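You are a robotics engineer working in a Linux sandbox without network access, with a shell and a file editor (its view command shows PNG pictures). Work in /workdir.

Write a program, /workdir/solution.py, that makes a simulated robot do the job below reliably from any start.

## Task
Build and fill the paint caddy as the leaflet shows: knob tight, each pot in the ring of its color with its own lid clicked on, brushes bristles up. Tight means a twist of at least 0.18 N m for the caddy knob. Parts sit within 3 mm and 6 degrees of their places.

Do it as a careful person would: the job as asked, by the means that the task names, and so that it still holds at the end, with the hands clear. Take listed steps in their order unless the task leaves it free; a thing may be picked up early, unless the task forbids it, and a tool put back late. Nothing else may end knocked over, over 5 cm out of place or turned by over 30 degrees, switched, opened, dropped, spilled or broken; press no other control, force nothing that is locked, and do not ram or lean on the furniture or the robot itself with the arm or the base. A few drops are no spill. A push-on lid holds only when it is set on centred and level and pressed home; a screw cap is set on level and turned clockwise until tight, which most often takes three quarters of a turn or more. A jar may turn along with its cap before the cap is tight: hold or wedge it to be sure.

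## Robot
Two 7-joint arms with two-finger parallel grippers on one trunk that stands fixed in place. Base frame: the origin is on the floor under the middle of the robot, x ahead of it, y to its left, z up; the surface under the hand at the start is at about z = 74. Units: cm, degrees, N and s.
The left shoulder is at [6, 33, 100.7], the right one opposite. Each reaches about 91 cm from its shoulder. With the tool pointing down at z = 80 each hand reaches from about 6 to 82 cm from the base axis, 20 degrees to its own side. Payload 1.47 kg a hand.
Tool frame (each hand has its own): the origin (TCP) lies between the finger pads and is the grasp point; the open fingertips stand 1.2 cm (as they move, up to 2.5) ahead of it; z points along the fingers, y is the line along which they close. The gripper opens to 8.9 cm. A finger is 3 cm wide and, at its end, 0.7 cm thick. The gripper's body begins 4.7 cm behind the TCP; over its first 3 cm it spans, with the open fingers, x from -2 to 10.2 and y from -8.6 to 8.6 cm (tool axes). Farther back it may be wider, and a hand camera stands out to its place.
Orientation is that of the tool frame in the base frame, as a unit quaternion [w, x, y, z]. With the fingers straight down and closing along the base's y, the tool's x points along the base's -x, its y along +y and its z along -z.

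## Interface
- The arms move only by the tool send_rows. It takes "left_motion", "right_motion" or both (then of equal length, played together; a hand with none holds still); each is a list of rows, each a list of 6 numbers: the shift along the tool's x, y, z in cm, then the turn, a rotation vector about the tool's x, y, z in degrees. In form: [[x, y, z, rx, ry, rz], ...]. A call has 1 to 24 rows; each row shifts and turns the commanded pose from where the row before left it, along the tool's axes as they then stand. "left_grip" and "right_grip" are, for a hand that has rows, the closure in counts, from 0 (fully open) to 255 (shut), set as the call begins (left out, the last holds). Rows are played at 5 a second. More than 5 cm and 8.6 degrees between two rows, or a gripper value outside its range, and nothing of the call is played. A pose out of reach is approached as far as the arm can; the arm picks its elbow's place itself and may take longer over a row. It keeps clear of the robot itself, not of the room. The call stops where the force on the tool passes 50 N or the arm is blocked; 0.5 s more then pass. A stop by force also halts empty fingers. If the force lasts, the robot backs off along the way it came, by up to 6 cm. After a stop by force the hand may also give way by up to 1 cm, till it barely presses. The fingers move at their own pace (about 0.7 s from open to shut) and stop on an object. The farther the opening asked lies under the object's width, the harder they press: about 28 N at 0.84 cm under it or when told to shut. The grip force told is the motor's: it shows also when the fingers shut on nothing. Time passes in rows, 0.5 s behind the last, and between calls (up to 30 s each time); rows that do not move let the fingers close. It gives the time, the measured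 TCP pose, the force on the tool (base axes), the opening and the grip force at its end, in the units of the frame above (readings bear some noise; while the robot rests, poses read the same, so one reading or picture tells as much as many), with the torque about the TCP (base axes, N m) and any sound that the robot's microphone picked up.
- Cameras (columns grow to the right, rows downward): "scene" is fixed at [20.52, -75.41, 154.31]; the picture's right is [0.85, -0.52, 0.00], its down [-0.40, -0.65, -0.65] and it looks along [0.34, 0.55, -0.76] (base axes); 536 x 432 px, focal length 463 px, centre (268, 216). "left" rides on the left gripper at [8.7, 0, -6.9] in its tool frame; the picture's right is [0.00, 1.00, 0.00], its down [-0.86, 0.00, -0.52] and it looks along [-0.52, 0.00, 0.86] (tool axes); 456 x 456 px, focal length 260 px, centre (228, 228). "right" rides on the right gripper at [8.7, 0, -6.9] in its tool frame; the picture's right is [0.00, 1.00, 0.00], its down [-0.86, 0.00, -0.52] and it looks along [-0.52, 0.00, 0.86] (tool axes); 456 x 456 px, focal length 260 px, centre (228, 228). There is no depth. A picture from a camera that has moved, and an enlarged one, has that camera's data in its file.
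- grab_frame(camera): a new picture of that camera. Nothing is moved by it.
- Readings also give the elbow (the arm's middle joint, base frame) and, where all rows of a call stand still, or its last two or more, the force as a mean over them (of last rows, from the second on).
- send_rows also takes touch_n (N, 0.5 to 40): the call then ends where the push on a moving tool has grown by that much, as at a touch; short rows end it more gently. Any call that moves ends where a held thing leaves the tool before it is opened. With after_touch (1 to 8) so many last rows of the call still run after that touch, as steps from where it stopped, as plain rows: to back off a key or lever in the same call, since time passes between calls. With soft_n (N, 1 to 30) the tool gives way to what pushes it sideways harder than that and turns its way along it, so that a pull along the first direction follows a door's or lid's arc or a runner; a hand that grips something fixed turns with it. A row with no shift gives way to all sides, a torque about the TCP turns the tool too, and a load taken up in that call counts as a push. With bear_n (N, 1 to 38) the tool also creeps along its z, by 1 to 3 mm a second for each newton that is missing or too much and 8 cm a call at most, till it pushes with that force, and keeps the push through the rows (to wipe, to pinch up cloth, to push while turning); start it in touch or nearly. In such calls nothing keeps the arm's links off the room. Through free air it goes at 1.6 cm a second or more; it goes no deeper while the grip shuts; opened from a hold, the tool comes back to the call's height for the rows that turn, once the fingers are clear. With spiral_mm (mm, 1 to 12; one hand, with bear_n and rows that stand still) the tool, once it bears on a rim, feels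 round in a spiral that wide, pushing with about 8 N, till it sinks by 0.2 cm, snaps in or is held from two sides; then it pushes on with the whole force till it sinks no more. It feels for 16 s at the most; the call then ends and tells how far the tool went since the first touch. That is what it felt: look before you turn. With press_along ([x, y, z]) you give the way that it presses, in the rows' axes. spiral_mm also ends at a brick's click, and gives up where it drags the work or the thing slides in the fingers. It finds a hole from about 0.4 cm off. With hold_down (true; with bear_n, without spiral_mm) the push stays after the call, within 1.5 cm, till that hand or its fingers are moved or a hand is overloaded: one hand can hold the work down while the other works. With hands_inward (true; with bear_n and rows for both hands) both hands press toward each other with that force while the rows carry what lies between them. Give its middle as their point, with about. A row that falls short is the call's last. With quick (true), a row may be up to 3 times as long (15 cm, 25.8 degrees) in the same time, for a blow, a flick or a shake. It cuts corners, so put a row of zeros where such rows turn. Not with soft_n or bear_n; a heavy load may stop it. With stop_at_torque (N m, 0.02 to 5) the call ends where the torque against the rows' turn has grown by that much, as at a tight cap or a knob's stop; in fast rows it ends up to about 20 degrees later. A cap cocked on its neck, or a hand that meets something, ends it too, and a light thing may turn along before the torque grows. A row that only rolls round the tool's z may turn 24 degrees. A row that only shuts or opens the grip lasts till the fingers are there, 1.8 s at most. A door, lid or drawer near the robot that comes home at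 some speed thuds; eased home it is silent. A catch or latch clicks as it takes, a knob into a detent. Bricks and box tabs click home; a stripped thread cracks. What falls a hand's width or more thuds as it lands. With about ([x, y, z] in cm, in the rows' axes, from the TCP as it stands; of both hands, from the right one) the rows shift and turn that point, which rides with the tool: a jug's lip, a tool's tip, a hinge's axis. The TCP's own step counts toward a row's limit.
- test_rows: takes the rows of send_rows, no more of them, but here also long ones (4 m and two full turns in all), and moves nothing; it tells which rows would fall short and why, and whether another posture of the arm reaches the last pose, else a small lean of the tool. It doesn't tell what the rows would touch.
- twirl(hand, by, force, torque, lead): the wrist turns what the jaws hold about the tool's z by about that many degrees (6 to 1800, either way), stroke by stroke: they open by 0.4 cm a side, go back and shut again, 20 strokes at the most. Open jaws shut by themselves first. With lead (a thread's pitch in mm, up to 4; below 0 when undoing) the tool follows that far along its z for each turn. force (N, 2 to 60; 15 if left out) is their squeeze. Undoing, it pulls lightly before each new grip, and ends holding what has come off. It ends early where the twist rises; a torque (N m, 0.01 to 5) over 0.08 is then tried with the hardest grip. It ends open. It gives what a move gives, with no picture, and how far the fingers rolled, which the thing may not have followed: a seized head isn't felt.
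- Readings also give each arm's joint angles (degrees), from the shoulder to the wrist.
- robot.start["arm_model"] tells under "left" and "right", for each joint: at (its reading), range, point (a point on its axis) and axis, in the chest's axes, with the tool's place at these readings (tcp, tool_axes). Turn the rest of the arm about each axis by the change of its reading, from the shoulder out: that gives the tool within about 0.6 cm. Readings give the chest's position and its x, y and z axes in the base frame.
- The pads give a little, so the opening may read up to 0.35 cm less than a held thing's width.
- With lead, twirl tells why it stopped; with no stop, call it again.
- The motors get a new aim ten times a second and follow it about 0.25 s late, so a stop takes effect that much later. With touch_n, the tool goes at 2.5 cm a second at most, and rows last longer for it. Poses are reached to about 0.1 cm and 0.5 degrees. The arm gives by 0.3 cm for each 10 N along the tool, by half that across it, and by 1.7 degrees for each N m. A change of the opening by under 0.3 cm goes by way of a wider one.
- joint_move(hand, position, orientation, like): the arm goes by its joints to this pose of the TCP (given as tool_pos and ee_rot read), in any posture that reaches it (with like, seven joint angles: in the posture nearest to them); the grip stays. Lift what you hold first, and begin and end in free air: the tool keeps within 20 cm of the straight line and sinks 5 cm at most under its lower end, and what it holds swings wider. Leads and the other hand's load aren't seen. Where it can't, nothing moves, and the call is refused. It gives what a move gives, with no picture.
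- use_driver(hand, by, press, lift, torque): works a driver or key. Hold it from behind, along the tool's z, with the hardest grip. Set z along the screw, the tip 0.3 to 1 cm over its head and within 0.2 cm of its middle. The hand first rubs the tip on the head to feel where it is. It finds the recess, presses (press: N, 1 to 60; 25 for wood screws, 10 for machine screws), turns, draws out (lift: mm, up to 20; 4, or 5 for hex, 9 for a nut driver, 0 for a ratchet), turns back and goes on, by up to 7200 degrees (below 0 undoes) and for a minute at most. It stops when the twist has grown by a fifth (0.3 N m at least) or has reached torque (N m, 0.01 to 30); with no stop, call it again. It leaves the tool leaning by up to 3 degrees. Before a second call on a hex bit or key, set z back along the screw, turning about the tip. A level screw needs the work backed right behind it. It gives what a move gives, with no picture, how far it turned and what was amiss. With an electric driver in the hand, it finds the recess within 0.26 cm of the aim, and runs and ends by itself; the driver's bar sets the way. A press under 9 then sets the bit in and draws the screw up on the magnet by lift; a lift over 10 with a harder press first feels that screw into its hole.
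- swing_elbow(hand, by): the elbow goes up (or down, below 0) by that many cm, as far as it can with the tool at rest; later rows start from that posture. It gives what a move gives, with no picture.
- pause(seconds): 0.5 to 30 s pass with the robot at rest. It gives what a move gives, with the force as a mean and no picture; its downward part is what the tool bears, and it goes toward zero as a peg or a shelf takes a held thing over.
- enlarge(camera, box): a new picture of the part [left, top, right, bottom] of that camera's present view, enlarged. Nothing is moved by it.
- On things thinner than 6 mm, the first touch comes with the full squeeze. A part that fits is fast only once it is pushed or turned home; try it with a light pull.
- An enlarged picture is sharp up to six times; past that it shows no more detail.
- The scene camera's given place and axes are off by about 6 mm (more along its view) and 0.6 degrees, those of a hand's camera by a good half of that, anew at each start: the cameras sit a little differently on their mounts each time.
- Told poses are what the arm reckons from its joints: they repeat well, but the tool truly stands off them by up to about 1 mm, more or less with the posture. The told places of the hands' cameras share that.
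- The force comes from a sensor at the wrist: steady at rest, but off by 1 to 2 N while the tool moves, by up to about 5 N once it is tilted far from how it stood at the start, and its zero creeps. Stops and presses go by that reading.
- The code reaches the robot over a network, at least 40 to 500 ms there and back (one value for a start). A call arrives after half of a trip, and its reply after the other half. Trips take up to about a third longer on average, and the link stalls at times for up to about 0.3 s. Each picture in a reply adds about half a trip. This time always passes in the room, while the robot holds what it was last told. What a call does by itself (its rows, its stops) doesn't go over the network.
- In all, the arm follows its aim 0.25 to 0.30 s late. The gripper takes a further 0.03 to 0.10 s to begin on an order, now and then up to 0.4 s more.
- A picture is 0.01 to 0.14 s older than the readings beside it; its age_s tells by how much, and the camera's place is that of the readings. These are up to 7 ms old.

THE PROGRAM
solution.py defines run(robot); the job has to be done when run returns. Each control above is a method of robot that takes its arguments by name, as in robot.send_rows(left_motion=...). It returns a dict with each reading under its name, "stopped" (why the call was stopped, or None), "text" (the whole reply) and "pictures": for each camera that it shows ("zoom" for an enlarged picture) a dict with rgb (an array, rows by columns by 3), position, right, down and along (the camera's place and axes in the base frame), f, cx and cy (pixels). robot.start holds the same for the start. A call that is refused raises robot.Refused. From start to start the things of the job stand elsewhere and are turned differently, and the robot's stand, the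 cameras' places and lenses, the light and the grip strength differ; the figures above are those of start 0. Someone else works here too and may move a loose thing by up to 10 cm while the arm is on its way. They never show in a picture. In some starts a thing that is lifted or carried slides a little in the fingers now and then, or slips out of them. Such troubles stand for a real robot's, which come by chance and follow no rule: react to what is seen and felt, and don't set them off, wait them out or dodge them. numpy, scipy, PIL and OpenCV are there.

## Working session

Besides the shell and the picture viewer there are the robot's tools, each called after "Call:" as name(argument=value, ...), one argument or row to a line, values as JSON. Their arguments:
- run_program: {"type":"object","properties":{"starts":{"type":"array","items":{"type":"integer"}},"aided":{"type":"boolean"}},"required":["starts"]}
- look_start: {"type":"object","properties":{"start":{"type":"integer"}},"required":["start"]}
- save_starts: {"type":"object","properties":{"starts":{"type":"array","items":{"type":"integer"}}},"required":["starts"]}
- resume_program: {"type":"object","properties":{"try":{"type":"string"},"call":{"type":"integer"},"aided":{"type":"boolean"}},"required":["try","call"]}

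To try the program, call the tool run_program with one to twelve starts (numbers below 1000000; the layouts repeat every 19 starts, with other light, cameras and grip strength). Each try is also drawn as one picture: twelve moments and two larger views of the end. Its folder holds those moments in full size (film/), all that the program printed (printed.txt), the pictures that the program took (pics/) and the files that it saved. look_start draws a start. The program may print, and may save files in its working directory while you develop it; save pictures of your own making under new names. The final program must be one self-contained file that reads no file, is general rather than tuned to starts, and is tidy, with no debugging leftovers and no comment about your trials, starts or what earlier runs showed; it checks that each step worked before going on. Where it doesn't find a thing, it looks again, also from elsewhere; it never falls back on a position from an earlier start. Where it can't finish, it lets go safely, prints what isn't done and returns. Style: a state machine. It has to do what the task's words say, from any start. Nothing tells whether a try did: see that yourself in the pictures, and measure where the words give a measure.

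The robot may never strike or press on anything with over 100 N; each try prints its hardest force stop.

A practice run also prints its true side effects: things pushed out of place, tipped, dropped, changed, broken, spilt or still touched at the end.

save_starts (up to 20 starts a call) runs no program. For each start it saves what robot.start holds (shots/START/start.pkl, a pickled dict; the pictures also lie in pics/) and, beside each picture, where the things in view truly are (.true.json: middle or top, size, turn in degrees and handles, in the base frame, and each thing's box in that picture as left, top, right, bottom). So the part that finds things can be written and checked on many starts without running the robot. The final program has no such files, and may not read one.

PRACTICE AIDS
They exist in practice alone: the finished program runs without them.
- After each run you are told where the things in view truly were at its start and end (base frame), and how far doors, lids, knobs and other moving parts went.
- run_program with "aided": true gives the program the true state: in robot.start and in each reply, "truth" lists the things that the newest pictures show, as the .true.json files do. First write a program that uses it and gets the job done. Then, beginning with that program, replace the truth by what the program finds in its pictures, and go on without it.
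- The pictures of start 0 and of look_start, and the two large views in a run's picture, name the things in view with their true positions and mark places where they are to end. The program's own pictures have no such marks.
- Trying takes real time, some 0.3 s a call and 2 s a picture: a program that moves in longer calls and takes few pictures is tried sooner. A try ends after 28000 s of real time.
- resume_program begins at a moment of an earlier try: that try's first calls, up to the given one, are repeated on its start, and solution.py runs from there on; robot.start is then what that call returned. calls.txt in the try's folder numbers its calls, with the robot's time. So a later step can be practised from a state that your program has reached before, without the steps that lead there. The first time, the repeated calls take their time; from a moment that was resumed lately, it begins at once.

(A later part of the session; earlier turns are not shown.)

```bash
cd /workdir && cat src/d_bench.py src/e_plan.py
```

```text
# ------------------------------------------------------------------------- what is on the table

@dataclass(eq=False)
class Thing:
    """Its place is given on its carrier, if it has one, and is None while it is not known."""
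    shape: Shape
    place: np.ndarray = None
    carrier: "Thing" = None

    @property
    def pose(self):
        return self.place if self.carrier is None else self.carrier.pose @ self.place

    def put(self, frame):
        self.place = frame if self.carrier is None else inverse(self.carrier.pose) @ frame

    def bounds(self, margin=0.0):
        """Points round the thing, to aim a camera at."""
        radius = self.shape.radius + margin
        return apply(self.pose, np.vstack([circle(0, radius), circle(self.shape.height if radius < 8 else 2, radius)]))


@dataclass(eq=False)
class Part(Thing):
    kind: Kind = None
    colour: str = None
    fast: bool = False          # screwed tight or clicked on
    fallen: bool = False        # it may be anywhere and any way up
    last_seen: np.ndarray = None
    setbacks: tuple = ()        # the poses of the tool at which something went wrong with it

    def __str__(self):
        return f"{self.colour} {self.kind.name}"

    def lose(self, near, fallen=True):
        self.place, self.carrier, self.last_seen, self.fallen = None, None, near[:3, 3], fallen


class Bench:
    """What is known of the things on the table."""

    def __init__(self):
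        self.base, self.rack, self.leaflet = Thing(BASE), Thing(RACK), Thing(LEAFLET)
        colours = {SPACERS: ["grey"], HOLDERS: ["black"], GRIPS: ["brown"], KNOBS: ["gold"], POTS: HUES, LIDS: HUES}
        self.parts = [Part(kind.shape, kind=kind, colour=colour) for kind in colours for colour in colours[kind]]
        self.parts += [Part(BRUSH, pose((x, 0, RACK_FLOOR)), self.rack, BRUSHES, "teal") for x in RACK_HOLES]

    def obstacles(self, *left_out):
        things = [self.base, self.rack, self.leaflet, *self.parts]
        return [(thing.shape, thing.pose) for thing in things if thing.place is not None and thing not in left_out]

    def loose(self):
        """The parts that stand upright on the table."""
        return [part for part in self.parts if part.carrier is None and not part.fallen and part.kind is not BRUSHES]

    def seated(self):
        return [part for part in self.parts if part.carrier is self.base]

    def missing(self):
        """The parts that are not yet on the base, in the leaflet's order."""
        return [part for part in self.parts if part.carrier is not self.base]

    def vacant(self, part, carrier, places):
        taken = [other.place for other in self.parts if other.carrier is carrier and other.kind is part.kind and other is not part]
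        return [place for place in places if all(apart(place, other) > 1 for other in taken)]

    def seats(self, part):
        """The places on the base that are open to a part. A brush's sockets come farthest first."""
        spots = SOCKETS if part.kind is BRUSHES else [RINGS.get(part.colour, (0, 0))]
        seats = self.vacant(part, self.base, [pose((*spot, part.kind.seat)) for spot in spots])
        return sorted(seats, key=lambda seat: -apart(self.base.pose @ seat, standing(0, self.rack.pose[1, 3])))

    def holes(self, part):
        """The places in the rack that are open to a part."""
        return self.vacant(part, self.rack, [pose((x, 0, RACK_FLOOR)) for x in RACK_HOLES if part.kind is BRUSHES])

    def berths(self, part):
        return [(self.base, seat) for seat in self.seats(part)] + [(self.rack, hole) for hole in self.holes(part)]

    def settle(self, part, frame):
        """Takes note of where a lost part was found: in its seat, upright on the table or otherwise."""
        for carrier, place in self.berths(part):
            if part.kind.is_home(inverse(carrier.pose @ place) @ frame) and (part.fast or part.kind not in (KNOBS, LIDS)):
                part.carrier, part.place, part.fallen = carrier, place, False
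                return
        if not part.shape.period:
            frame = pose(frame[:3, 3], rot(Z * bearing(frame[:3, 2])) @ rot(Y * tilt_of(frame)))
        air = apply(frame, part.shape.skin)[:, 2].min() - TABLE
        part.fast, part.fallen = False, tilt_of(frame) > 8 or air > 0.5
        if part.fallen:
            part.place = shifted(frame, -Z * air) if air < 0.3 else frame
        else:
            part.place = standing(*frame[:2, 3], yaw_of(frame) if part.shape.period else 0)

    def note(self, views):
        """Brings the places of the loose parts up to date with these pictures."""
        loose = self.loose()
        kinds, fixtures = [k for k in LOOSE_KINDS if any(part.kind is k for part in loose)], self.obstacles(*loose)
        groups = []
        for sighting in sorted((s for view in views for s in sightings(view, kinds, fixtures)), key=lambda s: -s.weight):
            for group in groups:
                if (group.kind, group.colour) == (sighting.kind, sighting.colour) and apart(group.pose, sighting.pose) < 2:
                    group.weight += sighting.weight
                    break
            else:
                groups.append(sighting)
        unseen = {(part.kind, part.colour): part for part in loose}
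        for group in sorted(groups, key=lambda g: -g.weight):
            part = unseen.get((group.kind, group.colour))
            if part is None or part.place is not None and apart(part.place, group.pose) > 13:
                continue
            if all(other is part or other.place is None or
                   apart(other.place, group.pose) > min(other.shape.radius + part.shape.radius, 4.5) for other in loose):
                part.place = group.pose
                del unseen[group.kind, group.colour]


# ------------------------------------------------------------------------------------ planning

WIDE_GAP, NARROW_GAP = 1.6, 1.0         # how much wider than a part the jaws are opened
CRUISE = 7.5                            # the least height over the table on the way
EASY = 6.0                              # a plan of this cost is good enough


class Arm:
    """The reach and the bulk of one arm; side is 1 for the left and -1 for the right."""
    FLANGE, WRIST_OFFSET, WRIST_RADIUS, STRETCH = 24.7, 7.6, 4.7, 64.8

    def __init__(self, side):
        self.side, self.shoulder = side, np.array([6.0, 33.0 * side, 100.7])

    def wrist(self, tool):
        """Where the wrist is, and by how much the camera is rolled from pointing away from the shoulder."""
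        roll = bearing((tool[:3, 3] - self.shoulder) @ tool[:3, :3])
        return apply(tool, -self.WRIST_OFFSET * heading(roll) - self.FLANGE * Z), roll

    def strain(self, tool):
        """0 for an easy pose, growing towards the arm's limits and infinite beyond them."""
        wrist, roll = self.wrist(tool)
        slack, across = self.STRETCH - np.linalg.norm(wrist - self.shoulder), -self.side * tool[1, 3]
        if slack < 0.4 or abs(roll) > 152 or across > 28:
            return np.inf
        return 1.5 / slack + (roll / 150) ** 4 + max(across, 0) / 25

    def drawn_in(self, tool):
        """The pose, shifted on its level towards the shoulder as far as is needed to reach it."""
        out = self.wrist(tool)[0] - self.shoulder
        excess = np.hypot(*out[:2]) - np.sqrt(max((self.STRETCH - 0.5) ** 2 - out[2] ** 2, 0))
        return shifted(tool, -excess * heading(bearing(out))) if excess > 0 else tool

    def body(self, tool, opening):
        """Points on the hand and on the underside of the wrist and the forearm."""
        wrist, roll = self.wrist(tool)
        under = wrist - self.WRIST_RADIUS * Z
        corners = [apply(tool, -4.4 * heading(roll) - 16.5 * Z), wrist + self.WRIST_RADIUS * tool[:3, 2],
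                   under, under + 0.4 * (self.shoulder - wrist) + 5.5 * Z]
        profile = np.vstack([np.linspace(a, b, count) for a, b, count in zip(corners, corners[1:], (5, 3, 18))])
        across = np.outer(np.linspace(-10, 10, 15), heading(bearing(self.shoulder - wrist) + 90))
        return np.vstack([apply(tool, gripper_skin(round(opening, 1))), *(profile[:, None] + across)])

    def sweep(self, start, goal, vias, height):
        """Poses on one level from over start to over goal. The camera never swings past the shoulder."""
        ends = []
        for tool in (start, goal):
            yaw = bearing(tool[:3, 1]) + 90
            lean = bearing((-tool[2, 2], tool[:3, 2] @ heading(yaw)))
            ends.append(np.array([wrap(yaw - bearing(tool[:3, 3] - self.shoulder)), lean]))
        corners = np.array([start[:2, 3], *vias, goal[:2, 3]])
        marks = np.cumsum(np.r_[0, np.linalg.norm(np.diff(corners, axis=0), axis=1) + 1e-6])
        poses = []
        for share in spread(0, 1, 1 / max(marks[-1] / 2.5, *abs(ends[1] - ends[0]) / 6, 1)):
            position = np.array([*(np.interp(share * marks[-1], marks, column) for column in corners.T), height])
            roll, lean = ends[0] + share * (ends[1] - ends[0])
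            poses.append(self.drawn_in(pose(position, attitude(bearing(position - self.shoulder) + roll, lean))))
        return poses

    def route(self, start, goal, opening, obstacles, load=np.zeros((0, 3))):
        """A short and roomy way in three legs (up, over, down), or None. load is points in the tool's frame."""
        def room_along(poses):
            points = [np.vstack([self.body(tool, opening), apply(tool, load)]) for tool in poses]
            return clearance(np.vstack(points), obstacles, 3.5)

        def column(end, height):
            return [self.drawn_in(shifted(end, Z * rise)) for rise in np.linspace(0, height - end[2, 3], 2 + int(abs(height - end[2, 3]) / 2.5))[1:-1]]

        hang = max(-(np.vstack([gripper_skin(round(opening, 1)), load]) @ tool[2, :3]).min() for tool in (start, goal))
        lowest = TABLE + CRUISE + hang
        heights = [*(lowest + np.arange(0, 28, 2.5)), *(z for z in (start[2, 3], goal[2, 3]) if z > lowest)]
        rings = [[end[:2, 3] + 11 * heading(angle)[:2] for angle in range(0, 360, 45)] for end in (start, goal)]
        detours = [[]] + [[via] for via in rings[0] + rings[1]] + [list(pair) for pair in itertools.product(*rings)]
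        ways = []
        for vias, height in itertools.product(detours, heights):
            length = np.linalg.norm(np.diff([start[:2, 3], *vias, goal[:2, 3]], axis=0), axis=1).sum()
            climb = abs(height - start[2, 3]) + abs(height - goal[2, 3]) + 0.3 * height
            ways.append((length + 6 * len(vias) + climb, vias, height))
        best, least = None, np.inf
        for length, vias, height in sorted(ways, key=lambda way: way[0]):
            if length >= least:
                break
            over, up, down = self.sweep(start, goal, vias, height), column(start, height), column(goal, height)
            slanted = [tool for leg, end in ((up, start), (down, goal)) for tool in leg if apart(tool, end) > 0.2]
            if all(self.strain(tool) < np.inf for tool in over[1:]) and (not slanted or room_along(slanted) > 0.15):
                room = room_along(over)
                if room > 0.7 and length + 8 * (3.5 / room - 1) < least:
                    best, least = (up + over[:1], over[1:], down[::-1] + [goal]), length + 8 * (3.5 / room - 1)
        return best


def grasps_from_above(kind):
    """Pairs of a cost and the tool's pose in the frame of a part, the plainest grasp first."""
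    options = [(lean, 0.0) for lean in (0, 10, -10, 15, 17.5, 20, -20, 22.5, 25, 30, -30, 35, 40, 45, 50)]
    options += [(lean, slide) for lean in (0, 10, -10) for slide in (0.6, -0.6) if kind in (POTS, BRUSHES)]
    grasps = []
    for lean, slide in options:
        slope, depth, side = np.tan(np.radians(abs(lean))), (kind.high - kind.low) / 2, 1 if lean >= 0 else -1
        overlap = -depth * slope, min(depth / max(slope, 1e-9), 3.0 * np.hypot(1, slope) - depth * slope)
        lowest_corner, axes = np.array([slide - side * np.mean(overlap), 0, kind.low]), attitude(0, lean)
        grasps.append((abs(lean) / 20 + abs(slide), pose(lowest_corner - axes @ (-side * 1.5, 0, fingertip(kind.width)), axes)))
    return sorted(grasps, key=lambda grasp: grasp[0])


def grasps_from_aside(kind):
    """Slanting grasps, by which a part that lies on its side can be stood up."""
    grasps, depth = [], min(kind.width / 2 - 0.18, 1.0)
    for lean, share in itertools.product((55, 60, 50, 45, -30, -35, -40, -45, -50, -55, -60), (0.55, 0.72, 0.4)):
        slope, side, axes = np.tan(np.radians(abs(lean))), np.sign(lean), attitude(0, lean)
        height = max(share * kind.shape.height + depth * (slope - 1 / slope) / 2, 3 * np.sin(np.radians(abs(lean))) + 0.25)
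        far_corner = np.array([side * depth, 0, height])
        cost = 1 + abs(abs(lean) - 45) / 20 + 3 * abs(share - 0.55)
        grasps.append((cost, pose(far_corner - axes @ (side * 1.5, 0, fingertip(kind.width)), axes)))
    return sorted(grasps, key=lambda grasp: grasp[0])


def grasps_for(kind, frame):
    tilt = tilt_of(frame)
    return (grasps_from_above(kind) if tilt < 60 else []) + (grasps_from_aside(kind) if tilt > 30 else [])


def release_height(kind, grasp):
    """How high over the base a part's underside is when it is let go: the palm must stay over the stud."""
    if kind.gates[0] != STUD_TOP:
        return kind.seat
    stud = apply(inverse(grasp), Z * (STUD_TOP - kind.seat))
    return kind.seat + max(0.0, (4.1 + stud[2]) / grasp[2, 2])


@dataclass(eq=False)
class Plan:
    """One move of a part, held with grasp: from start to its place on a carrier, or on the table."""
    cost: float
    part: Part
    hand: Arm
    grasp: np.ndarray
    start: np.ndarray
    place: np.ndarray
    carrier: Thing

    @property
    def target(self):
        return self.place if self.carrier is None else self.carrier.pose @ self.place

    @property
    def final(self):
        return self.carrier is not None and self.carrier.shape is BASE

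    @property
    def seat(self):
        """The height over the table at which the part's underside ends."""
        return 0.0 if self.carrier is None else self.place[2, 3]

    @property
    def gates(self):
        """The heights at which it meets something on its way there."""
        return self.part.kind.gates if self.final else (0.0 if self.carrier is None else RACK_TOP,)


class Planner:
    """Chooses the hand and the stances for moving one part. Costs at or over a bound count as infinite."""

    def __init__(self, bench, hands, part):
        self.bench, self.hands, self.part, self.kind = bench, hands, part, part.kind
        self.obstacles = bench.obstacles(part)

    def stance(self, hand, grasp, frame, gap, rise, bound=np.inf):
        """The cost of holding the part in frame, with reach to lift it straight by rise, and its best turn."""
        nearby = [(shape, f) for shape, f in self.obstacles if apart(f, frame) < shape.radius + 12]
        face = apply(frame, circle(self.kind.high, self.kind.width / 2))
        options = []
        for turn in self.part.shape.symmetries:
            tool = frame @ turn @ grasp
            if abs(tool[2, 1]) < 0.3 and tool[2, 2] < -0.45:
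                shunned = sum(3 * np.exp(-angle_between(bad, tool) / 25) for bad in self.part.setbacks if apart(bad, tool) < 6)
                strain = hand.strain(tool) + 0.5 * hand.strain(shifted(tool, Z * rise))
                options.append((strain + shunned + 10 * abs(tool[2, 1]), tool, turn))
        best = np.inf, None
        for strain, tool, turn in sorted(options, key=lambda option: option[0]):
            if strain >= min(bound, best[0]):
                break
            body = hand.body(tool, self.kind.width + gap)
            room = clearance(body, self.obstacles, 2.0)
            if room > 0.15 and body[:, 2].min() > TABLE + 0.08:
                eye, hidden = (tool @ CAMERA)[:3, 3] + 3 * Z, np.zeros(len(face), bool)
                for shape, f in nearby:
                    hidden |= shape.hides(apply(inverse(f), face), apply(inverse(f), eye), 0)
                cost = strain + (2.0 / room - 1) + 4 * hidden.mean()
                if cost < min(bound, best[0]):
                    best = cost, turn
        return best

    def at(self, hand, grasp, frame, bound=np.inf):
        """The cost of taking the part from frame or setting it there, and frame turned to suit the hand."""
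        gap = NARROW_GAP if self.part.fallen else WIDE_GAP
        cost, turn = self.stance(hand, grasp, frame, gap, 6.0 if self.kind is BRUSHES else 3.0, bound)
        return cost, None if turn is None else frame @ turn

    def on_base(self, hand, grasp, bound=np.inf):
        """The cost of putting the part on the base, and its place there. It may take a later seat at a cost."""
        height, best = release_height(self.kind, grasp), (np.inf, None)
        for rank, seat in enumerate(self.bench.seats(self.part)):
            frame = shifted(self.bench.base.pose @ seat, Z * (height - self.kind.seat))
            cost, turn = self.stance(hand, grasp, frame, NARROW_GAP, self.kind.gates[0] + 4.0 - height, min(bound, best[0]) - 8 * rank)
            if turn is not None:
                best = cost + 8 * rank, seat @ turn
        return best

    def direct(self, frame):
        """The best plan that takes the part from frame straight to its seat, or None."""
        best, bound = None, np.inf
        grasps = grasps_from_above(KNOBS)[:1] if self.kind is KNOBS else grasps_for(self.kind, frame)
        for (cost, grasp), hand in itertools.product(grasps, self.hands):
            pick_cost, start = self.at(hand, grasp, frame, bound - cost)
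            if start is not None:
                seat_cost, seat = self.on_base(hand, grasp, bound - cost - pick_cost)
                if seat is not None:
                    bound = cost + pick_cost + seat_cost
                    best = Plan(bound, self.part, hand, grasp, start, seat, self.bench.base)
        return best

    def havens(self):
        """Pairs of a carrier and a place where the part can wait: holes of the rack, or roomy spots on the table."""
        if self.kind is BRUSHES:
            return [(self.bench.rack, hole) for hole in self.bench.holes(self.part)]
        spots = [standing(x, y) for x in np.arange(34, 56, 3.0) for y in np.arange(-36, 37, 3.0)]
        spots.sort(key=lambda spot: 0.07 * apart(spot, standing(44, 0)) - clearance(spot[None, :3, 3], self.obstacles, 9))
        chosen = []
        for spot in spots:
            if len(chosen) < 4 and all(apart(spot, other) > 8 for other in chosen):
                chosen.append(spot)
        return [(None, spot) for spot in chosen]

    def to_haven(self, hand, grasp, haven, bound=np.inf):
        carrier, place = haven
        frame = place if carrier is None else carrier.pose @ place
        cost, turned = self.at(hand, grasp, frame, bound)
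        return None if turned is None else Plan(cost, self.part, hand, grasp, None, place @ inverse(frame) @ turned, carrier)

    def relay(self, frame):
        """The best plan that sets the part down where another hand or grasp can take it on, or None."""
        best, bound = None, np.inf
        for carrier, place in self.havens():
            onward = self.direct(place if carrier is None else carrier.pose @ place)
            for (cost, grasp), hand in itertools.product(grasps_for(self.kind, frame), self.hands if onward else ()):
                pick_cost, start = self.at(hand, grasp, frame, bound - cost)
                plan = start is not None and self.to_haven(hand, grasp, (carrier, place), bound - cost - pick_cost)
                if plan:
                    bound = cost + pick_cost + plan.cost
                    best = replace(plan, cost=bound + onward.cost + 2, start=start)
            if best:
                break
        return best

    def set_aside(self, hand, grasp):
        """A plan that frees the hand of the part that it holds with grasp, or None."""
        return next(filter(None, (self.to_haven(hand, grasp, haven) for haven in self.havens())), None)

    def best(self):
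        plans = [self.direct(self.part.pose)]
        if plans[0] is None or plans[0].cost > EASY and self.kind is not BRUSHES:
            plans.append(self.relay(self.part.pose))
        return min(filter(None, plans), key=lambda plan: plan.cost, default=None)


def next_plan(bench, hands, parts):
    """A plan for one of these parts. Fallen ones come first, then those whose seats are hardest to reach."""
    def urgency(part):
        seat = bench.base.pose @ bench.seats(part)[0]
        return part.fallen, min(apart(seat, pose(hand.shoulder)) for hand in hands) - 0.01 * apart(seat, part.pose)

    plans = []
    for part in sorted(parts, key=urgency, reverse=True):
        plans.append(Planner(bench, hands, part).best())
        if plans[-1] and (plans[-1].cost <= EASY or part.fallen):
            return plans[-1]
    return min(filter(None, plans), key=lambda plan: plan.cost + 1.5 * plans.index(plan), default=None)


def clearing_plan(bench, hands, part):
    """A plan that takes a near neighbour out of the way of a part, or None."""
    neighbours = [other for other in bench.loose() if other is not part and apart(other.pose, part.pose) < 16]
    neighbours.sort(key=lambda other: apart(other.pose, part.pose))
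    return next(filter(None, (Planner(bench, hands, other).relay(other.pose) for other in neighbours)), None)
```

```bash
cd /workdir && cat src/f_hand.py
```

```text
# ------------------------------------------------------------------------------ moving a hand

class Trouble(Exception):
    """A step did not work."""


class BaseMoved(Trouble):
    """The base is not where it was last seen."""


class Hand(Arm):
    """One arm of the robot with its gripper and camera."""
    STILL = [0.0] * 6

    def __init__(self, robot, name):
        super().__init__(1 if name == "left" else -1)
        self.robot, self.name, self.reply = robot, name, robot.start
        self.lens = robot.start["pictures"][name]
        self.mount_error, self.calibrated, self.heard = np.zeros(6), False, ""
        self.skew = np.eye(4)           # from the told poses of the tool to those that go with the pictures
        self.home = pose((44, 46 * self.side, 108), attitude(18 * self.side))

    def reading(self, name):
        return self.reply[f"{self.name}_{name}"]

    @property
    def told(self):
        w, x, y, z = self.reading("ee_rot")
        return pose(self.reading("tool_pos"), Rotation.from_quat((x, y, z, w)).as_matrix())

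    @property
    def tool(self):
        return self.skew @ self.told

    @property
    def opening(self):
        return self.reading("opening")

    @property
    def elbow_swing(self):
        """How far the elbow has wandered from the top of its arc."""
        return abs(self.reading("joint angles")[2])

    def is_at(self, goal, within, turned):
        return np.linalg.norm(self.tool[:3, 3] - goal[:3, 3]) < within and angle_between(self.tool, goal) < turned

    def send(self, rows, opening=None, **options):
        """Plays the rows and returns why they were stopped, if they were."""
        if opening is not None:
            options[f"{self.name}_grip"] = int(np.clip(round(255 * (1 - opening / FULL_OPENING)), 0, 255))
        for first in range(0, len(rows), 24):
            self.reply = self.robot.send_rows(**{f"{self.name}_motion": rows[first:first + 24]}, **options)
            self.heard += "".join(line for line in self.reply["text"].splitlines() if line.startswith("heard"))
            if self.reply["stopped"]:
                return self.reply["stopped"]
        return None

    def rows_through(self, poses, step=3.0):
        rows, last = [], self.tool
        for goal in poses:
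            shift, turn = goal[:3, 3] - last[:3, 3], turn_of(inverse(last) @ goal)
            count = int(max(np.linalg.norm(shift) / step, np.linalg.norm(turn) / 8)) + 1
            rows += [[*(shift @ last[:3, :3] @ rot(turn * k / count) / count).tolist(), *(turn / count).tolist()]
                     for k in range(count)]
            last = goal
        return rows

    def move(self, *poses, opening=None, step=3.0):
        """Goes through the poses in free air and comes to rest at the last."""
        stopped = self.send(self.rows_through(poses, step) + [self.STILL] * 2, opening)
        if not stopped and not self.is_at(poses[-1], 0.3, 1.0):
            stopped = self.send(self.rows_through(poses[-1:], step) + [self.STILL] * 2)
        if stopped or not self.is_at(poses[-1], 0.6, 2.0):
            raise Trouble(f"the {self.name} hand did not get where it was sent ({stopped or 'it fell short'})")

    def feel(self, poses, force):
        """Goes through the poses, one to a row, and tells whether a touch ended that."""
        return bool(self.send(self.rows_through(poses) + [self.STILL], touch_n=force))

    def rise(self, by):
        if by > 0:
            self.move(self.drawn_in(shifted(self.tool, Z * by)))

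    def set_jaws(self, opening):
        self.send([self.STILL], opening)

    def twirl(self, by, **options):
        """Turns the held thing on a fine thread and returns why that was stopped, if it was."""
        self.reply = self.robot.twirl(hand=self.name, by=by, lead=float(np.sign(by)), **options)
        return self.reply["stopped"]

    def raise_elbow(self):
        if self.elbow_swing > 22:
            self.reply = self.robot.swing_elbow(hand=self.name, by=25)

    def unwind(self, goal):
        """Goes to a pose high over the table by the joints, into the posture with the elbow up."""
        x, y, z, w = Rotation.from_matrix(goal[:3, :3]).as_quat().tolist()
        self.reply = self.robot.joint_move(hand=self.name, position=goal[:3, 3].tolist(), orientation=[w, x, y, z],
                                           like=[22.0 * self.side, 0, 0, 110, 0, 70, 0])
        if not self.is_at(goal, 1.0, 3.0):
            self.move(goal)

    def look(self, points=None, box=None):
        """A new picture: the whole view, a box of it, or the part of it round some points."""
        if points is not None:
            local = apply(inverse(self.tool @ CAMERA), points)
            size = self.lens["rgb"].shape[0]
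            pixels = np.clip(self.lens["f"] * local[:, :2] / np.maximum(local[:, 2:], 1) + (self.lens["cx"], self.lens["cy"]), 0, size)
            side = int(np.clip(np.ptp(pixels, axis=0).max() + 24, size / 5, size))
            corner = np.clip((pixels.min(0) + pixels.max(0) - side) / 2, 0, size - side).astype(int).tolist()
            box = [*corner, corner[0] + side, corner[1] + side]
        if box is None:
            picture = self.robot.grab_frame(camera=self.name)["pictures"][self.name]
        else:
            picture = self.robot.enlarge(camera=self.name, box=box)["pictures"]["zoom"]
        view = View(picture, self.opening, self.mount_error)
        self.skew = view.tool @ inverse(self.told)
        return view
```

```bash
cd /workdir && cat src/g_job.py; cat dev/z_debug.py
```

```text
# ------------------------------------------------------------------------------------- the job

class State(Enum):
    SURVEY = auto()         # look over the table
    CALIBRATE = auto()      # find how the hand cameras sit, then the parts
    CHOOSE = auto()         # plan the leaflet's next step
    SEARCH = auto()         # look for a part whose place is not known
    APPROACH = auto()       # go over the part and see that it is still there
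    GRASP = auto()
    CARRY = auto()
    ALIGN = auto()          # measure the held part and its seat, and line them up
    INSERT = auto()
    TIGHTEN = auto()
    RELEASE = auto()
    CHECK = auto()          # see that the part sits in its place
    INSPECT = auto()        # look at the finished caddy
    RECOVER = auto()        # free the hand after a step that did not work
    FINISH = auto()


STATIONS = {"left": [(45, 28, 0), (68, 28, 0), (56, 6, 0)], "right": [(45, -34, 0), (68, -34, 0), (56, -12, 0)]}
MORE_STATIONS = [(36, 12, 0), (52, 46, 0), (66, 14, -35), (64, 40, 40), (40, 36, -70), (50, 16, 70)]
KNOB_TORQUE = 0.25
MOST_FAILURES = 6


class Job:
    def __init__(self, robot):
        self.robot, self.bench = robot, Bench()
        self.hands = [Hand(robot, "left"), Hand(robot, "right")]
        self.survey_views = {hand: [] for hand in self.hands}
        self.plan = self.hand = self.part = self.held = None
        self.jams, self.faults = 0, []

    def run(self):
        state = State.SURVEY
        while state is not State.FINISH:
            try:
                state = getattr(self, state.name.lower())()
            except (Trouble, self.robot.Refused) as trouble:
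                state = self.setback(trouble)
        self.finish()

    # ---- moving

    def travel(self, hand, goal, opening=None):
        """Takes a hand, with the part that it holds, to goal by a way that is clear."""
        hand.raise_elbow()
        load = apply(inverse(self.plan.grasp), self.held.shape.skin) if self.held else np.zeros((0, 3))
        legs = hand.route(hand.tool, goal, max(opening or 0, hand.opening), self.bench.obstacles(self.held), load)
        if legs is None:
            raise Trouble(f"the {hand.name} hand has no clear way")
        up, over, down = legs
        hand.move(*up, up[-1], *over, over[-1], *down, opening=opening)
        hand.raise_elbow()

    def park(self, hand):
        if not hand.is_at(hand.home, 3, 15):
            self.travel(hand, hand.home)
        if hand.elbow_swing > 35:
            hand.unwind(hand.home)

    def take_turn(self, hand):
        """Gets the other hand out of this one's way."""
        self.hand = next(other for other in self.hands if other is not hand)
        self.park(self.hand)
        self.hand = hand
        if hand.elbow_swing > 50:
            self.park(hand)

    def scan(self, hand):
        """The hand's whole view, and its far corners enlarged."""
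        size = hand.lens["rgb"].shape[0]
        side = int(0.61 * size)
        return [hand.look(), hand.look(box=[0, 0, side, side]), hand.look(box=[size - side, 0, size, side])]

    def over_base(self, hand, roll, height):
        """A pose from which the hand's camera sees the whole base."""
        centre = self.bench.base.pose[:3, 3]
        axes = attitude(bearing(centre - hand.shoulder) + roll, 20 if abs(roll) < 45 else 0)
        return hand.drawn_in(pose(centre + Z * height - 6 * axes[:, 2] * (1, 1, 0), axes))

    # ---- measuring

    def sight(self, view, part, span):
        """Measures where a part stands, within span of where it was. Tells whether it is there."""
        others, turn = self.bench.obstacles(part), bool(part.shape.period)
        middle = part.pose @ pose(Z * part.kind.high)
        sway = 1.0 * (part.kind is BRUSHES)
        match = locate(view, part.shape, part.pose, (span, span, 0, 0, 0, 8 * turn), (0.5, 0.5, 0.07, sway, sway, 3 * turn), middle, others)
        if match.support < 0.5 or match.seen < 0.3:
            return False
        part.put(standing(*apply(match.pose, Z * part.kind.high)[:2], yaw_of(match.pose), part.pose[2, 3]))
        return True

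    def measure_base(self, hand):
        base = self.bench.base
        others = self.bench.obstacles(base, self.held)
        view = hand.look(base.bounds())
        if self.held:
            others.append((self.held.shape, view.tool @ inverse(self.plan.grasp)))
        match = locate(view, BASE, standing(*base.pose[:2, 3], yaw_of(base.pose)), (0.8, 0.8, 0, 0, 0, 3), (0.5, 0.5, 0.07, 0.1, 0.1, 2), others=others)
        if match.support < 0.5:
            raise Trouble("the base is not where it was")
        base.place = match.pose

    def measure_hold(self):
        """Measures how the held part lies between the fingers."""
        hand, part, kind = self.hand, self.part, self.part.kind
        held = Thing(part.shape, hand.tool @ inverse(self.plan.grasp))
        view = hand.look(held.bounds(0.7))
        frame = view.tool @ inverse(self.plan.grasp)
        pivot = pose(apply(frame, Z * (kind.low + kind.high) / 2), view.tool[:3, :3])
        others = self.bench.obstacles(part)
        for shift, swing in ((0.6, 8), (1.6, 40)):
            match = locate(view, part.shape, frame, (shift, 0, shift, 0, swing, 0), (0.3, 0.1, 0.3, 0.3, 3, 0), pivot, others)
            if match.support > 0.55:
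                break
        else:
            raise Trouble(f"the {part} is not seen in the hand")
        if kind is not BRUSHES and np.linalg.norm(turn_of(inverse(frame) @ match.pose)) < 2.0:
            level = pose(match.pose[:3, 3], frame[:3, :3])
            match = refine(view, part.shape, level, pivot, (0.3, 0.1, 0.3, 0, 0, 0), others, (3, 2, 2))
        self.plan.grasp = inverse(match.pose) @ view.tool

    def holds(self):
        return abs(self.hand.opening - self.part.kind.width) < 0.4

    def tool_at(self, height):
        """The tool's pose that has the held part upright over its target, its underside at this height."""
        target = self.plan.target
        foot = apply(target, Z * (height - self.plan.seat))
        return standing(*foot[:2], yaw_of(target), foot[2]) @ self.plan.grasp

    # ---- states

    def survey(self):
        for hand in self.hands:
            hand.move(shifted(hand.tool, Z * (108 - hand.tool[2, 3])))
            hand.unwind(hand.home)
        for hand, views in self.survey_views.items():
            for x, y, yaw in STATIONS[hand.name]:
                hand.move(pose((x, y, 109), attitude(yaw, 20)))
                views += self.scan(hand)
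            hand.move(hand.home)
        views = [view for views in self.survey_views.values() for view in views]
        for thing, find in ((self.bench.base, find_base), (self.bench.rack, find_rack)):
            matches = [match for match in map(find, views) if match]
            if not matches:
                raise Trouble("the base or the brush rack is not seen")
            thing.place = on_table(max(matches, key=lambda match: match.support * match.seen).pose)
        self.bench.leaflet.place = find_leaflet(views, self.bench.base.pose)
        return State.CALIBRATE

    def calibrate(self):
        for hand, earlier in self.survey_views.items():
            self.take_turn(hand)
            views = []
            for roll in (-110 * hand.side, 0, 110 * hand.side):
                self.travel(hand, self.over_base(hand, roll, 24))
                views.append(hand.look(self.bench.base.bounds(1.5)))
            hand.mount_error = mount_error_from(views, self.bench.base.pose)
            if hand.mount_error is None:
                raise Trouble(f"the {hand.name} camera does not see the base well")
            self.measure_base(hand)
            for view in earlier:
                view.remount(hand.mount_error)
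        self.bench.note([view for views in self.survey_views.values() for view in views])
        return State.CHOOSE

    def choose(self):
        missing = self.bench.missing()
        if not missing:
            return State.INSPECT
        self.part = next((part for part in missing if part.place is None), None)
        if self.part:
            return State.SEARCH
        self.part = missing[0]
        self.plan = next_plan(self.bench, self.hands, [part for part in missing if part.kind is self.part.kind])
        if self.plan is None:
            raise Trouble(f"no hand can get at the {self.part}")
        self.part = self.plan.part
        return State.APPROACH

    def search(self):
        stations = [(hand, x, y, yaw) for hand in self.hands for x, y, yaw in STATIONS[hand.name]]
        stations += [(hand, x, y * hand.side, yaw * hand.side) for hand in self.hands for x, y, yaw in MORE_STATIONS]
        for hand, x, y, yaw in sorted(stations, key=lambda station: station[0] is not self.hand):
            self.take_turn(hand)
            self.travel(hand, hand.drawn_in(pose((x, y, 105), attitude(yaw, 20))), FULL_OPENING)
            self.bench.note(self.scan(hand))
            if self.part.place is not None:
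                return State.CHOOSE
        self.faults.append(f"the {self.part} is not found")
        return State.FINISH

    def approach(self):
        plan, part, kind = self.plan, self.part, self.part.kind
        self.take_turn(plan.hand)
        rise = max(part.shape.height, CRUISE) + 1.5 - kind.low
        self.travel(self.hand, self.hand.drawn_in(shifted(plan.start @ plan.grasp, Z * rise)), kind.width + PICK_GAP)
        view = self.hand.look()
        self.bench.note([view])
        if not self.sight(view, part, 2.0):
            part.place = None
            return State.CHOOSE
        room = clearance(self.hand.body(plan.start @ plan.grasp, self.hand.opening), self.bench.obstacles(part), 1)
        return State.GRASP if apart(part.pose, plan.start) < 1.0 and room > 0.1 else State.CHOOSE

    def grasp(self):
        hand, plan, part, kind = self.hand, self.plan, self.part, self.part.kind

        def grip(rise):
            yaw = yaw_of(plan.start) + (wrap(yaw_of(part.pose) - yaw_of(plan.start), 90) if part.shape.period else 0)
            return shifted(standing(*part.pose[:2, 3], yaw, part.pose[2, 3]) @ plan.grasp, Z * rise)

        rise = part.shape.height - kind.low + 1.2
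        hand.move(hand.drawn_in(grip(rise)))
        if not self.sight(hand.look(part.bounds(1.5)), part, 0.8):
            return State.APPROACH
        hand.move(hand.drawn_in(grip(rise)))
        if hand.feel([grip(min(rise, 3.0)), grip(0)], 5) and not hand.is_at(grip(0), 0.3, 2):
            raise Trouble(f"the fingers met something on their way down to the {part}")
        hand.set_jaws(0)
        if not self.holds():
            raise Trouble(f"the fingers did not close on the {part}")
        self.held, self.jams = part, 0
        return State.CARRY

    def carry(self):
        self.travel(self.hand, self.tool_at(self.plan.gates[0] + 2.5))
        return State.ALIGN

    def align(self):
        for gap in (2.5, 0.9):
            if not self.hand.is_at(self.tool_at(self.plan.gates[0] + gap), 0.5, 2):
                self.hand.move(self.tool_at(self.plan.gates[0] + gap))
            if not self.holds():
                raise Trouble(f"the {self.part} has slipped out")
            self.measure_hold()
            if not self.plan.final:
                break
            self.measure_base(self.hand)
        self.hand.move(self.tool_at(self.plan.gates[0] + 0.9))
        return State.INSERT

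    def insert(self):
        hand, kind, on_base, seat = self.hand, self.part.kind, self.plan.final, self.plan.seat
        end = release_height(kind, self.plan.grasp) if on_base else seat
        snaps = on_base and kind is LIDS
        bottom = end if end > seat else seat - (0.6 if snaps else 0.3)
        heights = [self.plan.gates[0] + 0.9]
        while heights[-1] > bottom:
            near = any(-0.5 < heights[-1] - level < 0.75 for level in (*self.plan.gates, seat))
            heights.append(max(heights[-1] - (0.12 if near else 0.45), bottom))
        hand.heard = ""
        hand.feel([self.tool_at(height) for height in heights[1:]], 11 if snaps else 4)
        if on_base and kind is KNOBS:
            end = STUD_TOP
        if self.holds() and hand.tool[2, 3] < self.tool_at(end)[2, 3] + 0.3:
            return State.TIGHTEN if on_base and kind is KNOBS else State.RELEASE
        self.jams += 1
        hand.move(shifted(hand.tool, Z * (self.tool_at(self.plan.gates[0] + 2.5)[2, 3] - hand.tool[2, 3])))
        if self.jams > 3:
            raise Trouble(f"the {self.part} does not go into its place")
        return State.ALIGN

    def tighten(self):
        hand = self.hand
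        for _ in range(6):
            hand.reply = self.robot.twirl(hand=hand.name, by=1080, torque=KNOB_TORQUE, lead=1.0)
            if hand.reply["stopped"]:
                break
        return State.RELEASE

    def release(self):
        hand, part, kind = self.hand, self.part, self.part.kind
        hand.set_jaws(max(kind.width + RELEASE_GAP, hand.opening))
        part.place, part.carrier, self.held = self.plan.place, self.plan.carrier, None
        top = max(part.pose[2, 3] + part.shape.height, TABLE + self.plan.gates[0])
        lowest = apply(hand.tool, gripper_skin(round(hand.opening, 1)))[:, 2].min()
        hand.move(hand.drawn_in(shifted(hand.tool, Z * (top + 2.0 - lowest))))
        return State.CHECK if self.plan.final else State.CHOOSE

    def check(self):
        self.measure_base(self.hand)
        self.misfit(self.hand.look(self.part.bounds(1.0)), self.part)
        return State.CHOOSE

    def misfit(self, view, part):
        """How a part on the base lies against its seat: the match and its pose in the seat's frame."""
        pivot = part.pose @ pose(Z * part.shape.height / 2)
        match = locate(view, part.shape, part.pose, (0.2, 0.2, 0.8, 0, 0, 0), (0.05, 0.05, 0.5, 2, 2, 2 * bool(part.shape.period)),
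                       pivot, self.bench.obstacles(part))
        return match, inverse(part.pose) @ match.pose

    def inspect(self):
        return State.FINISH

    def setback(self, trouble):
        print(f"Trouble: {trouble}")
        if self.part is not None:
            self.part.setbacks += (self.hand.tool,)
            if len(self.part.setbacks) < MOST_FAILURES:
                return State.RECOVER
        self.faults.append(str(trouble))
        return State.FINISH

    def recover(self):
        hand, part = self.hand, self.part
        hand.send([hand.STILL] * 3)
        if self.held and self.holds():
            plan = Planner(self.bench, self.hands, part).set_aside(hand, self.plan.grasp)
            if plan is None:
                raise Trouble(f"there is no place to put the {part} down")
            self.plan, self.jams = plan, 0
            return State.CARRY
        if self.held:
            self.held = part.place = part.carrier = None
        hand.set_jaws(max(hand.opening, part.kind.width + RELEASE_GAP))
        hand.move(hand.drawn_in(shifted(hand.tool, Z * max(TABLE + 24 - hand.tool[2, 3], 0))))
        self.bench.note([hand.look()])
        return State.CHOOSE

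    def finish(self):
        for hand in self.hands:
            try:
                self.park(hand)
            except (Trouble, self.robot.Refused) as trouble:
                self.faults.append(str(trouble))
        if self.bench.missing():
            self.faults.append("not in place: " + ", ".join(map(str, self.bench.missing())))
        print("Not done: " + "; ".join(self.faults) if self.faults else "The caddy is built and filled.")


def run(robot):
    Job(robot).run()


# ---- development tail
import pickle as _pk, time as _time, traceback as _tb
np.set_printoptions(precision=2, suppress=True, linewidth=220)
_D = {'t': 0.0, 'f': None, 'pic': 0, 'truth': {}, 'job': None}
def _log(*a):
    if _D['f'] is None: _D['f'] = open('log.txt', 'w')
    print(f"{_D['t']:6.1f}", *a, file=_D['f'], flush=True)
class _Robot:
    def __init__(s, r): s.r = r; s.start = r.start; s.Refused = r.Refused; s.n = 0
    def __getattr__(s, name):
        f = getattr(s.r, name)
        def call(**kw):
            s.n += 1
            try: r = f(**kw)
            except s.r.Refused as e:
                _log(f'   #{s.n}', name, 'REFUSED', e); raise
            _D['t'] = r.get('time_s', _D['t'])
            t = r.get('truth')
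            if t:
                for x in (t['things'] if isinstance(t, dict) else t): _D['truth'].setdefault(x['name'], []).append(x)
            if name in ('grab_frame', 'enlarge'): _D['pic'] = s.n; return r
            h = kw.get('hand') or ('left' if 'left_motion' in kw else 'right')
            if h + '_tool_pos' in r:
                extra = [l[:70] for l in r['text'].split('\n') if l.startswith(('heard', 'fingers', 'strokes'))]
                opts = {k: v for k, v in kw.items() if not k.endswith('motion') and k not in ('hand', 'position', 'orientation', 'like')}
                _log(f'   #{s.n}', name[:5], h[0], len(kw.get(h + '_motion', [])), opts or '', 'p', r[h + '_tool_pos'], 'F', r[h + '_wrist_force'], 'M', r[h + '_moment'][2], 'o', r[h + '_opening'], 'ez', r[h + '_elbow'][2], 'J', [round(j) for j in r[h + '_joint angles']], (r['stopped'] or '')[:110], extra or '')
            return r
        return call
def _wrap_state(name):
    f = getattr(Job, name)
    def g(self):
        _log(name.upper(), self.part or ''); c = _time.process_time()
        out = f(self)
        if name == 'choose' and out is State.APPROACH:
            p = self.plan
            _log('  plan', p.part, p.hand.name, 'cost', round(p.cost, 1), 'lean', round(bearing((-p.grasp[2, 2], p.grasp[0, 2]))), 'at', p.start[:2, 3], 'yaw', round(yaw_of(p.start)), '->', round(yaw_of(p.target)), 'base' if p.carrier else 'table', 'cpu', round(_time.process_time() - c, 1))
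        if name == 'calibrate':
            _log('  mounts', [h.mount_error for h in self.hands], 'parts', [(str(p), None if p.place is None else p.pose[:2, 3].round(1).tolist()) for p in self.bench.parts])
        _D.setdefault('states', []).append((self.robot.n, out.name, _snapshot(self)))
        return out
    setattr(Job, name, g)
def _snapshot(j):
    b = j.bench; T = [b.base, b.rack, b.leaflet] + b.parts; ix = lambda t: None if t is None else T.index(t)
    p = j.plan
    return dict(things=[(t.place, ix(t.carrier)) for t in T], mounts=[h.mount_error for h in j.hands], skews=[h.skew for h in j.hands], hand=None if j.hand is None else j.hands.index(j.hand), part=ix(j.part), held=ix(j.held),
                plan=None if p is None else dict(vars(p), part=ix(p.part), hand=j.hands.index(p.hand), carrier=ix(p.carrier)))
def _restore(j, s):
    b = j.bench; T = [b.base, b.rack, b.leaflet] + b.parts; th = lambda i: None if i is None else T[i]
    for t, (pl, c) in zip(T, s['things']): t.place, t.carrier = pl, th(c)
    for h, m, k in zip(j.hands, s['mounts'], s['skews']): h.mount_error, h.skew = m, k
    j.hand = None if s['hand'] is None else j.hands[s['hand']]; j.part, j.held = th(s['part']), th(s['held'])
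    if s['plan']: j.plan = Plan(**dict(s['plan'], part=th(s['plan']['part']), hand=j.hands[s['plan']['hand']], carrier=th(s['plan']['carrier'])))
for _s in State:
    if _s is not State.FINISH: _wrap_state(_s.name.lower())
_names = {id(v): k for k, v in list(globals().items()) if isinstance(v, Shape)}
_locate = locate
def locate(view, shape, frame, spans, play, pivot=None, others=(), keep=3):
    m = _locate(view, shape, frame, spans, play, pivot, others, keep)
    if hasattr(view, 'n') and _D['job'].bench.leaflet.place is not None:
        d = turn_of(m.pose @ inverse(frame))
        _log(f'      fit {_names.get(id(shape))} pic#{view.n} s{m.support:.2f} v{m.seen:.2f} at', m.pose[:3, 3], 'shift', m.pose[:3, 3] - frame[:3, 3], 'turn', d, 'tilt', round(tilt_of(m.pose), 1))
        _D.setdefault('fits', []).append(dict(n=view.n, shape=_names.get(id(shape)), frame=frame, pose=m.pose, spans=spans, play=play, pivot=pivot, others=[(_names.get(id(s)), f) for s, f in others]))
    return m
_look = Hand.look
def _look2(self, points=None, box=None):
    v = _look(self, points, box); v.n = _D['pic']
    _D.setdefault('views', {})[v.n] = dict(hand=self.name, told=v.told, f=v.f, centre=v.centre, opening=v.opening, mount=self.mount_error)
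    return v
Hand.look = _look2
_hold = Job.measure_hold
def _hold2(self):
    g = self.plan.grasp; _hold(self); a, b = inverse(g), inverse(self.plan.grasp)
    _log('      hold: origin in tool', b[:3, 3], 'change', b[:3, 3] - a[:3, 3], 'turn', turn_of(b @ inverse(a)))
Job.measure_hold = _hold2
_setback = Job.setback
def _setback2(self, trouble):
    _log('TROUBLE', trouble, '|', self.hand and self.hand.reply['text'][-400:].replace('\n', ' | '))
    r = self.robot.grab_frame(camera='scene'); _log('  scene pic', self.robot.n)
    t = r.get('truth') or []
    for x in (t['things'] if isinstance(t, dict) else t):
        if self.part and (self.part.kind.name in x['name']) and (self.part.kind not in (POTS, LIDS) or self.part.colour in x['name']): _log('  truth', x)
    return _setback(self, trouble)
Job.setback = _setback2
def run(robot):
    j = _D['job'] = Job(_Robot(robot))
    try:
        if 'RESUME' in globals(): RESUME(j)
        j.run()
    except Exception:
        _log(_tb.format_exc()); print(_tb.format_exc()[-900:])
    finally:
        _pk.dump({k: _D.get(k) for k in ('states', 'fits', 'views', 'truth')}, open('log.pkl', 'wb'))
```

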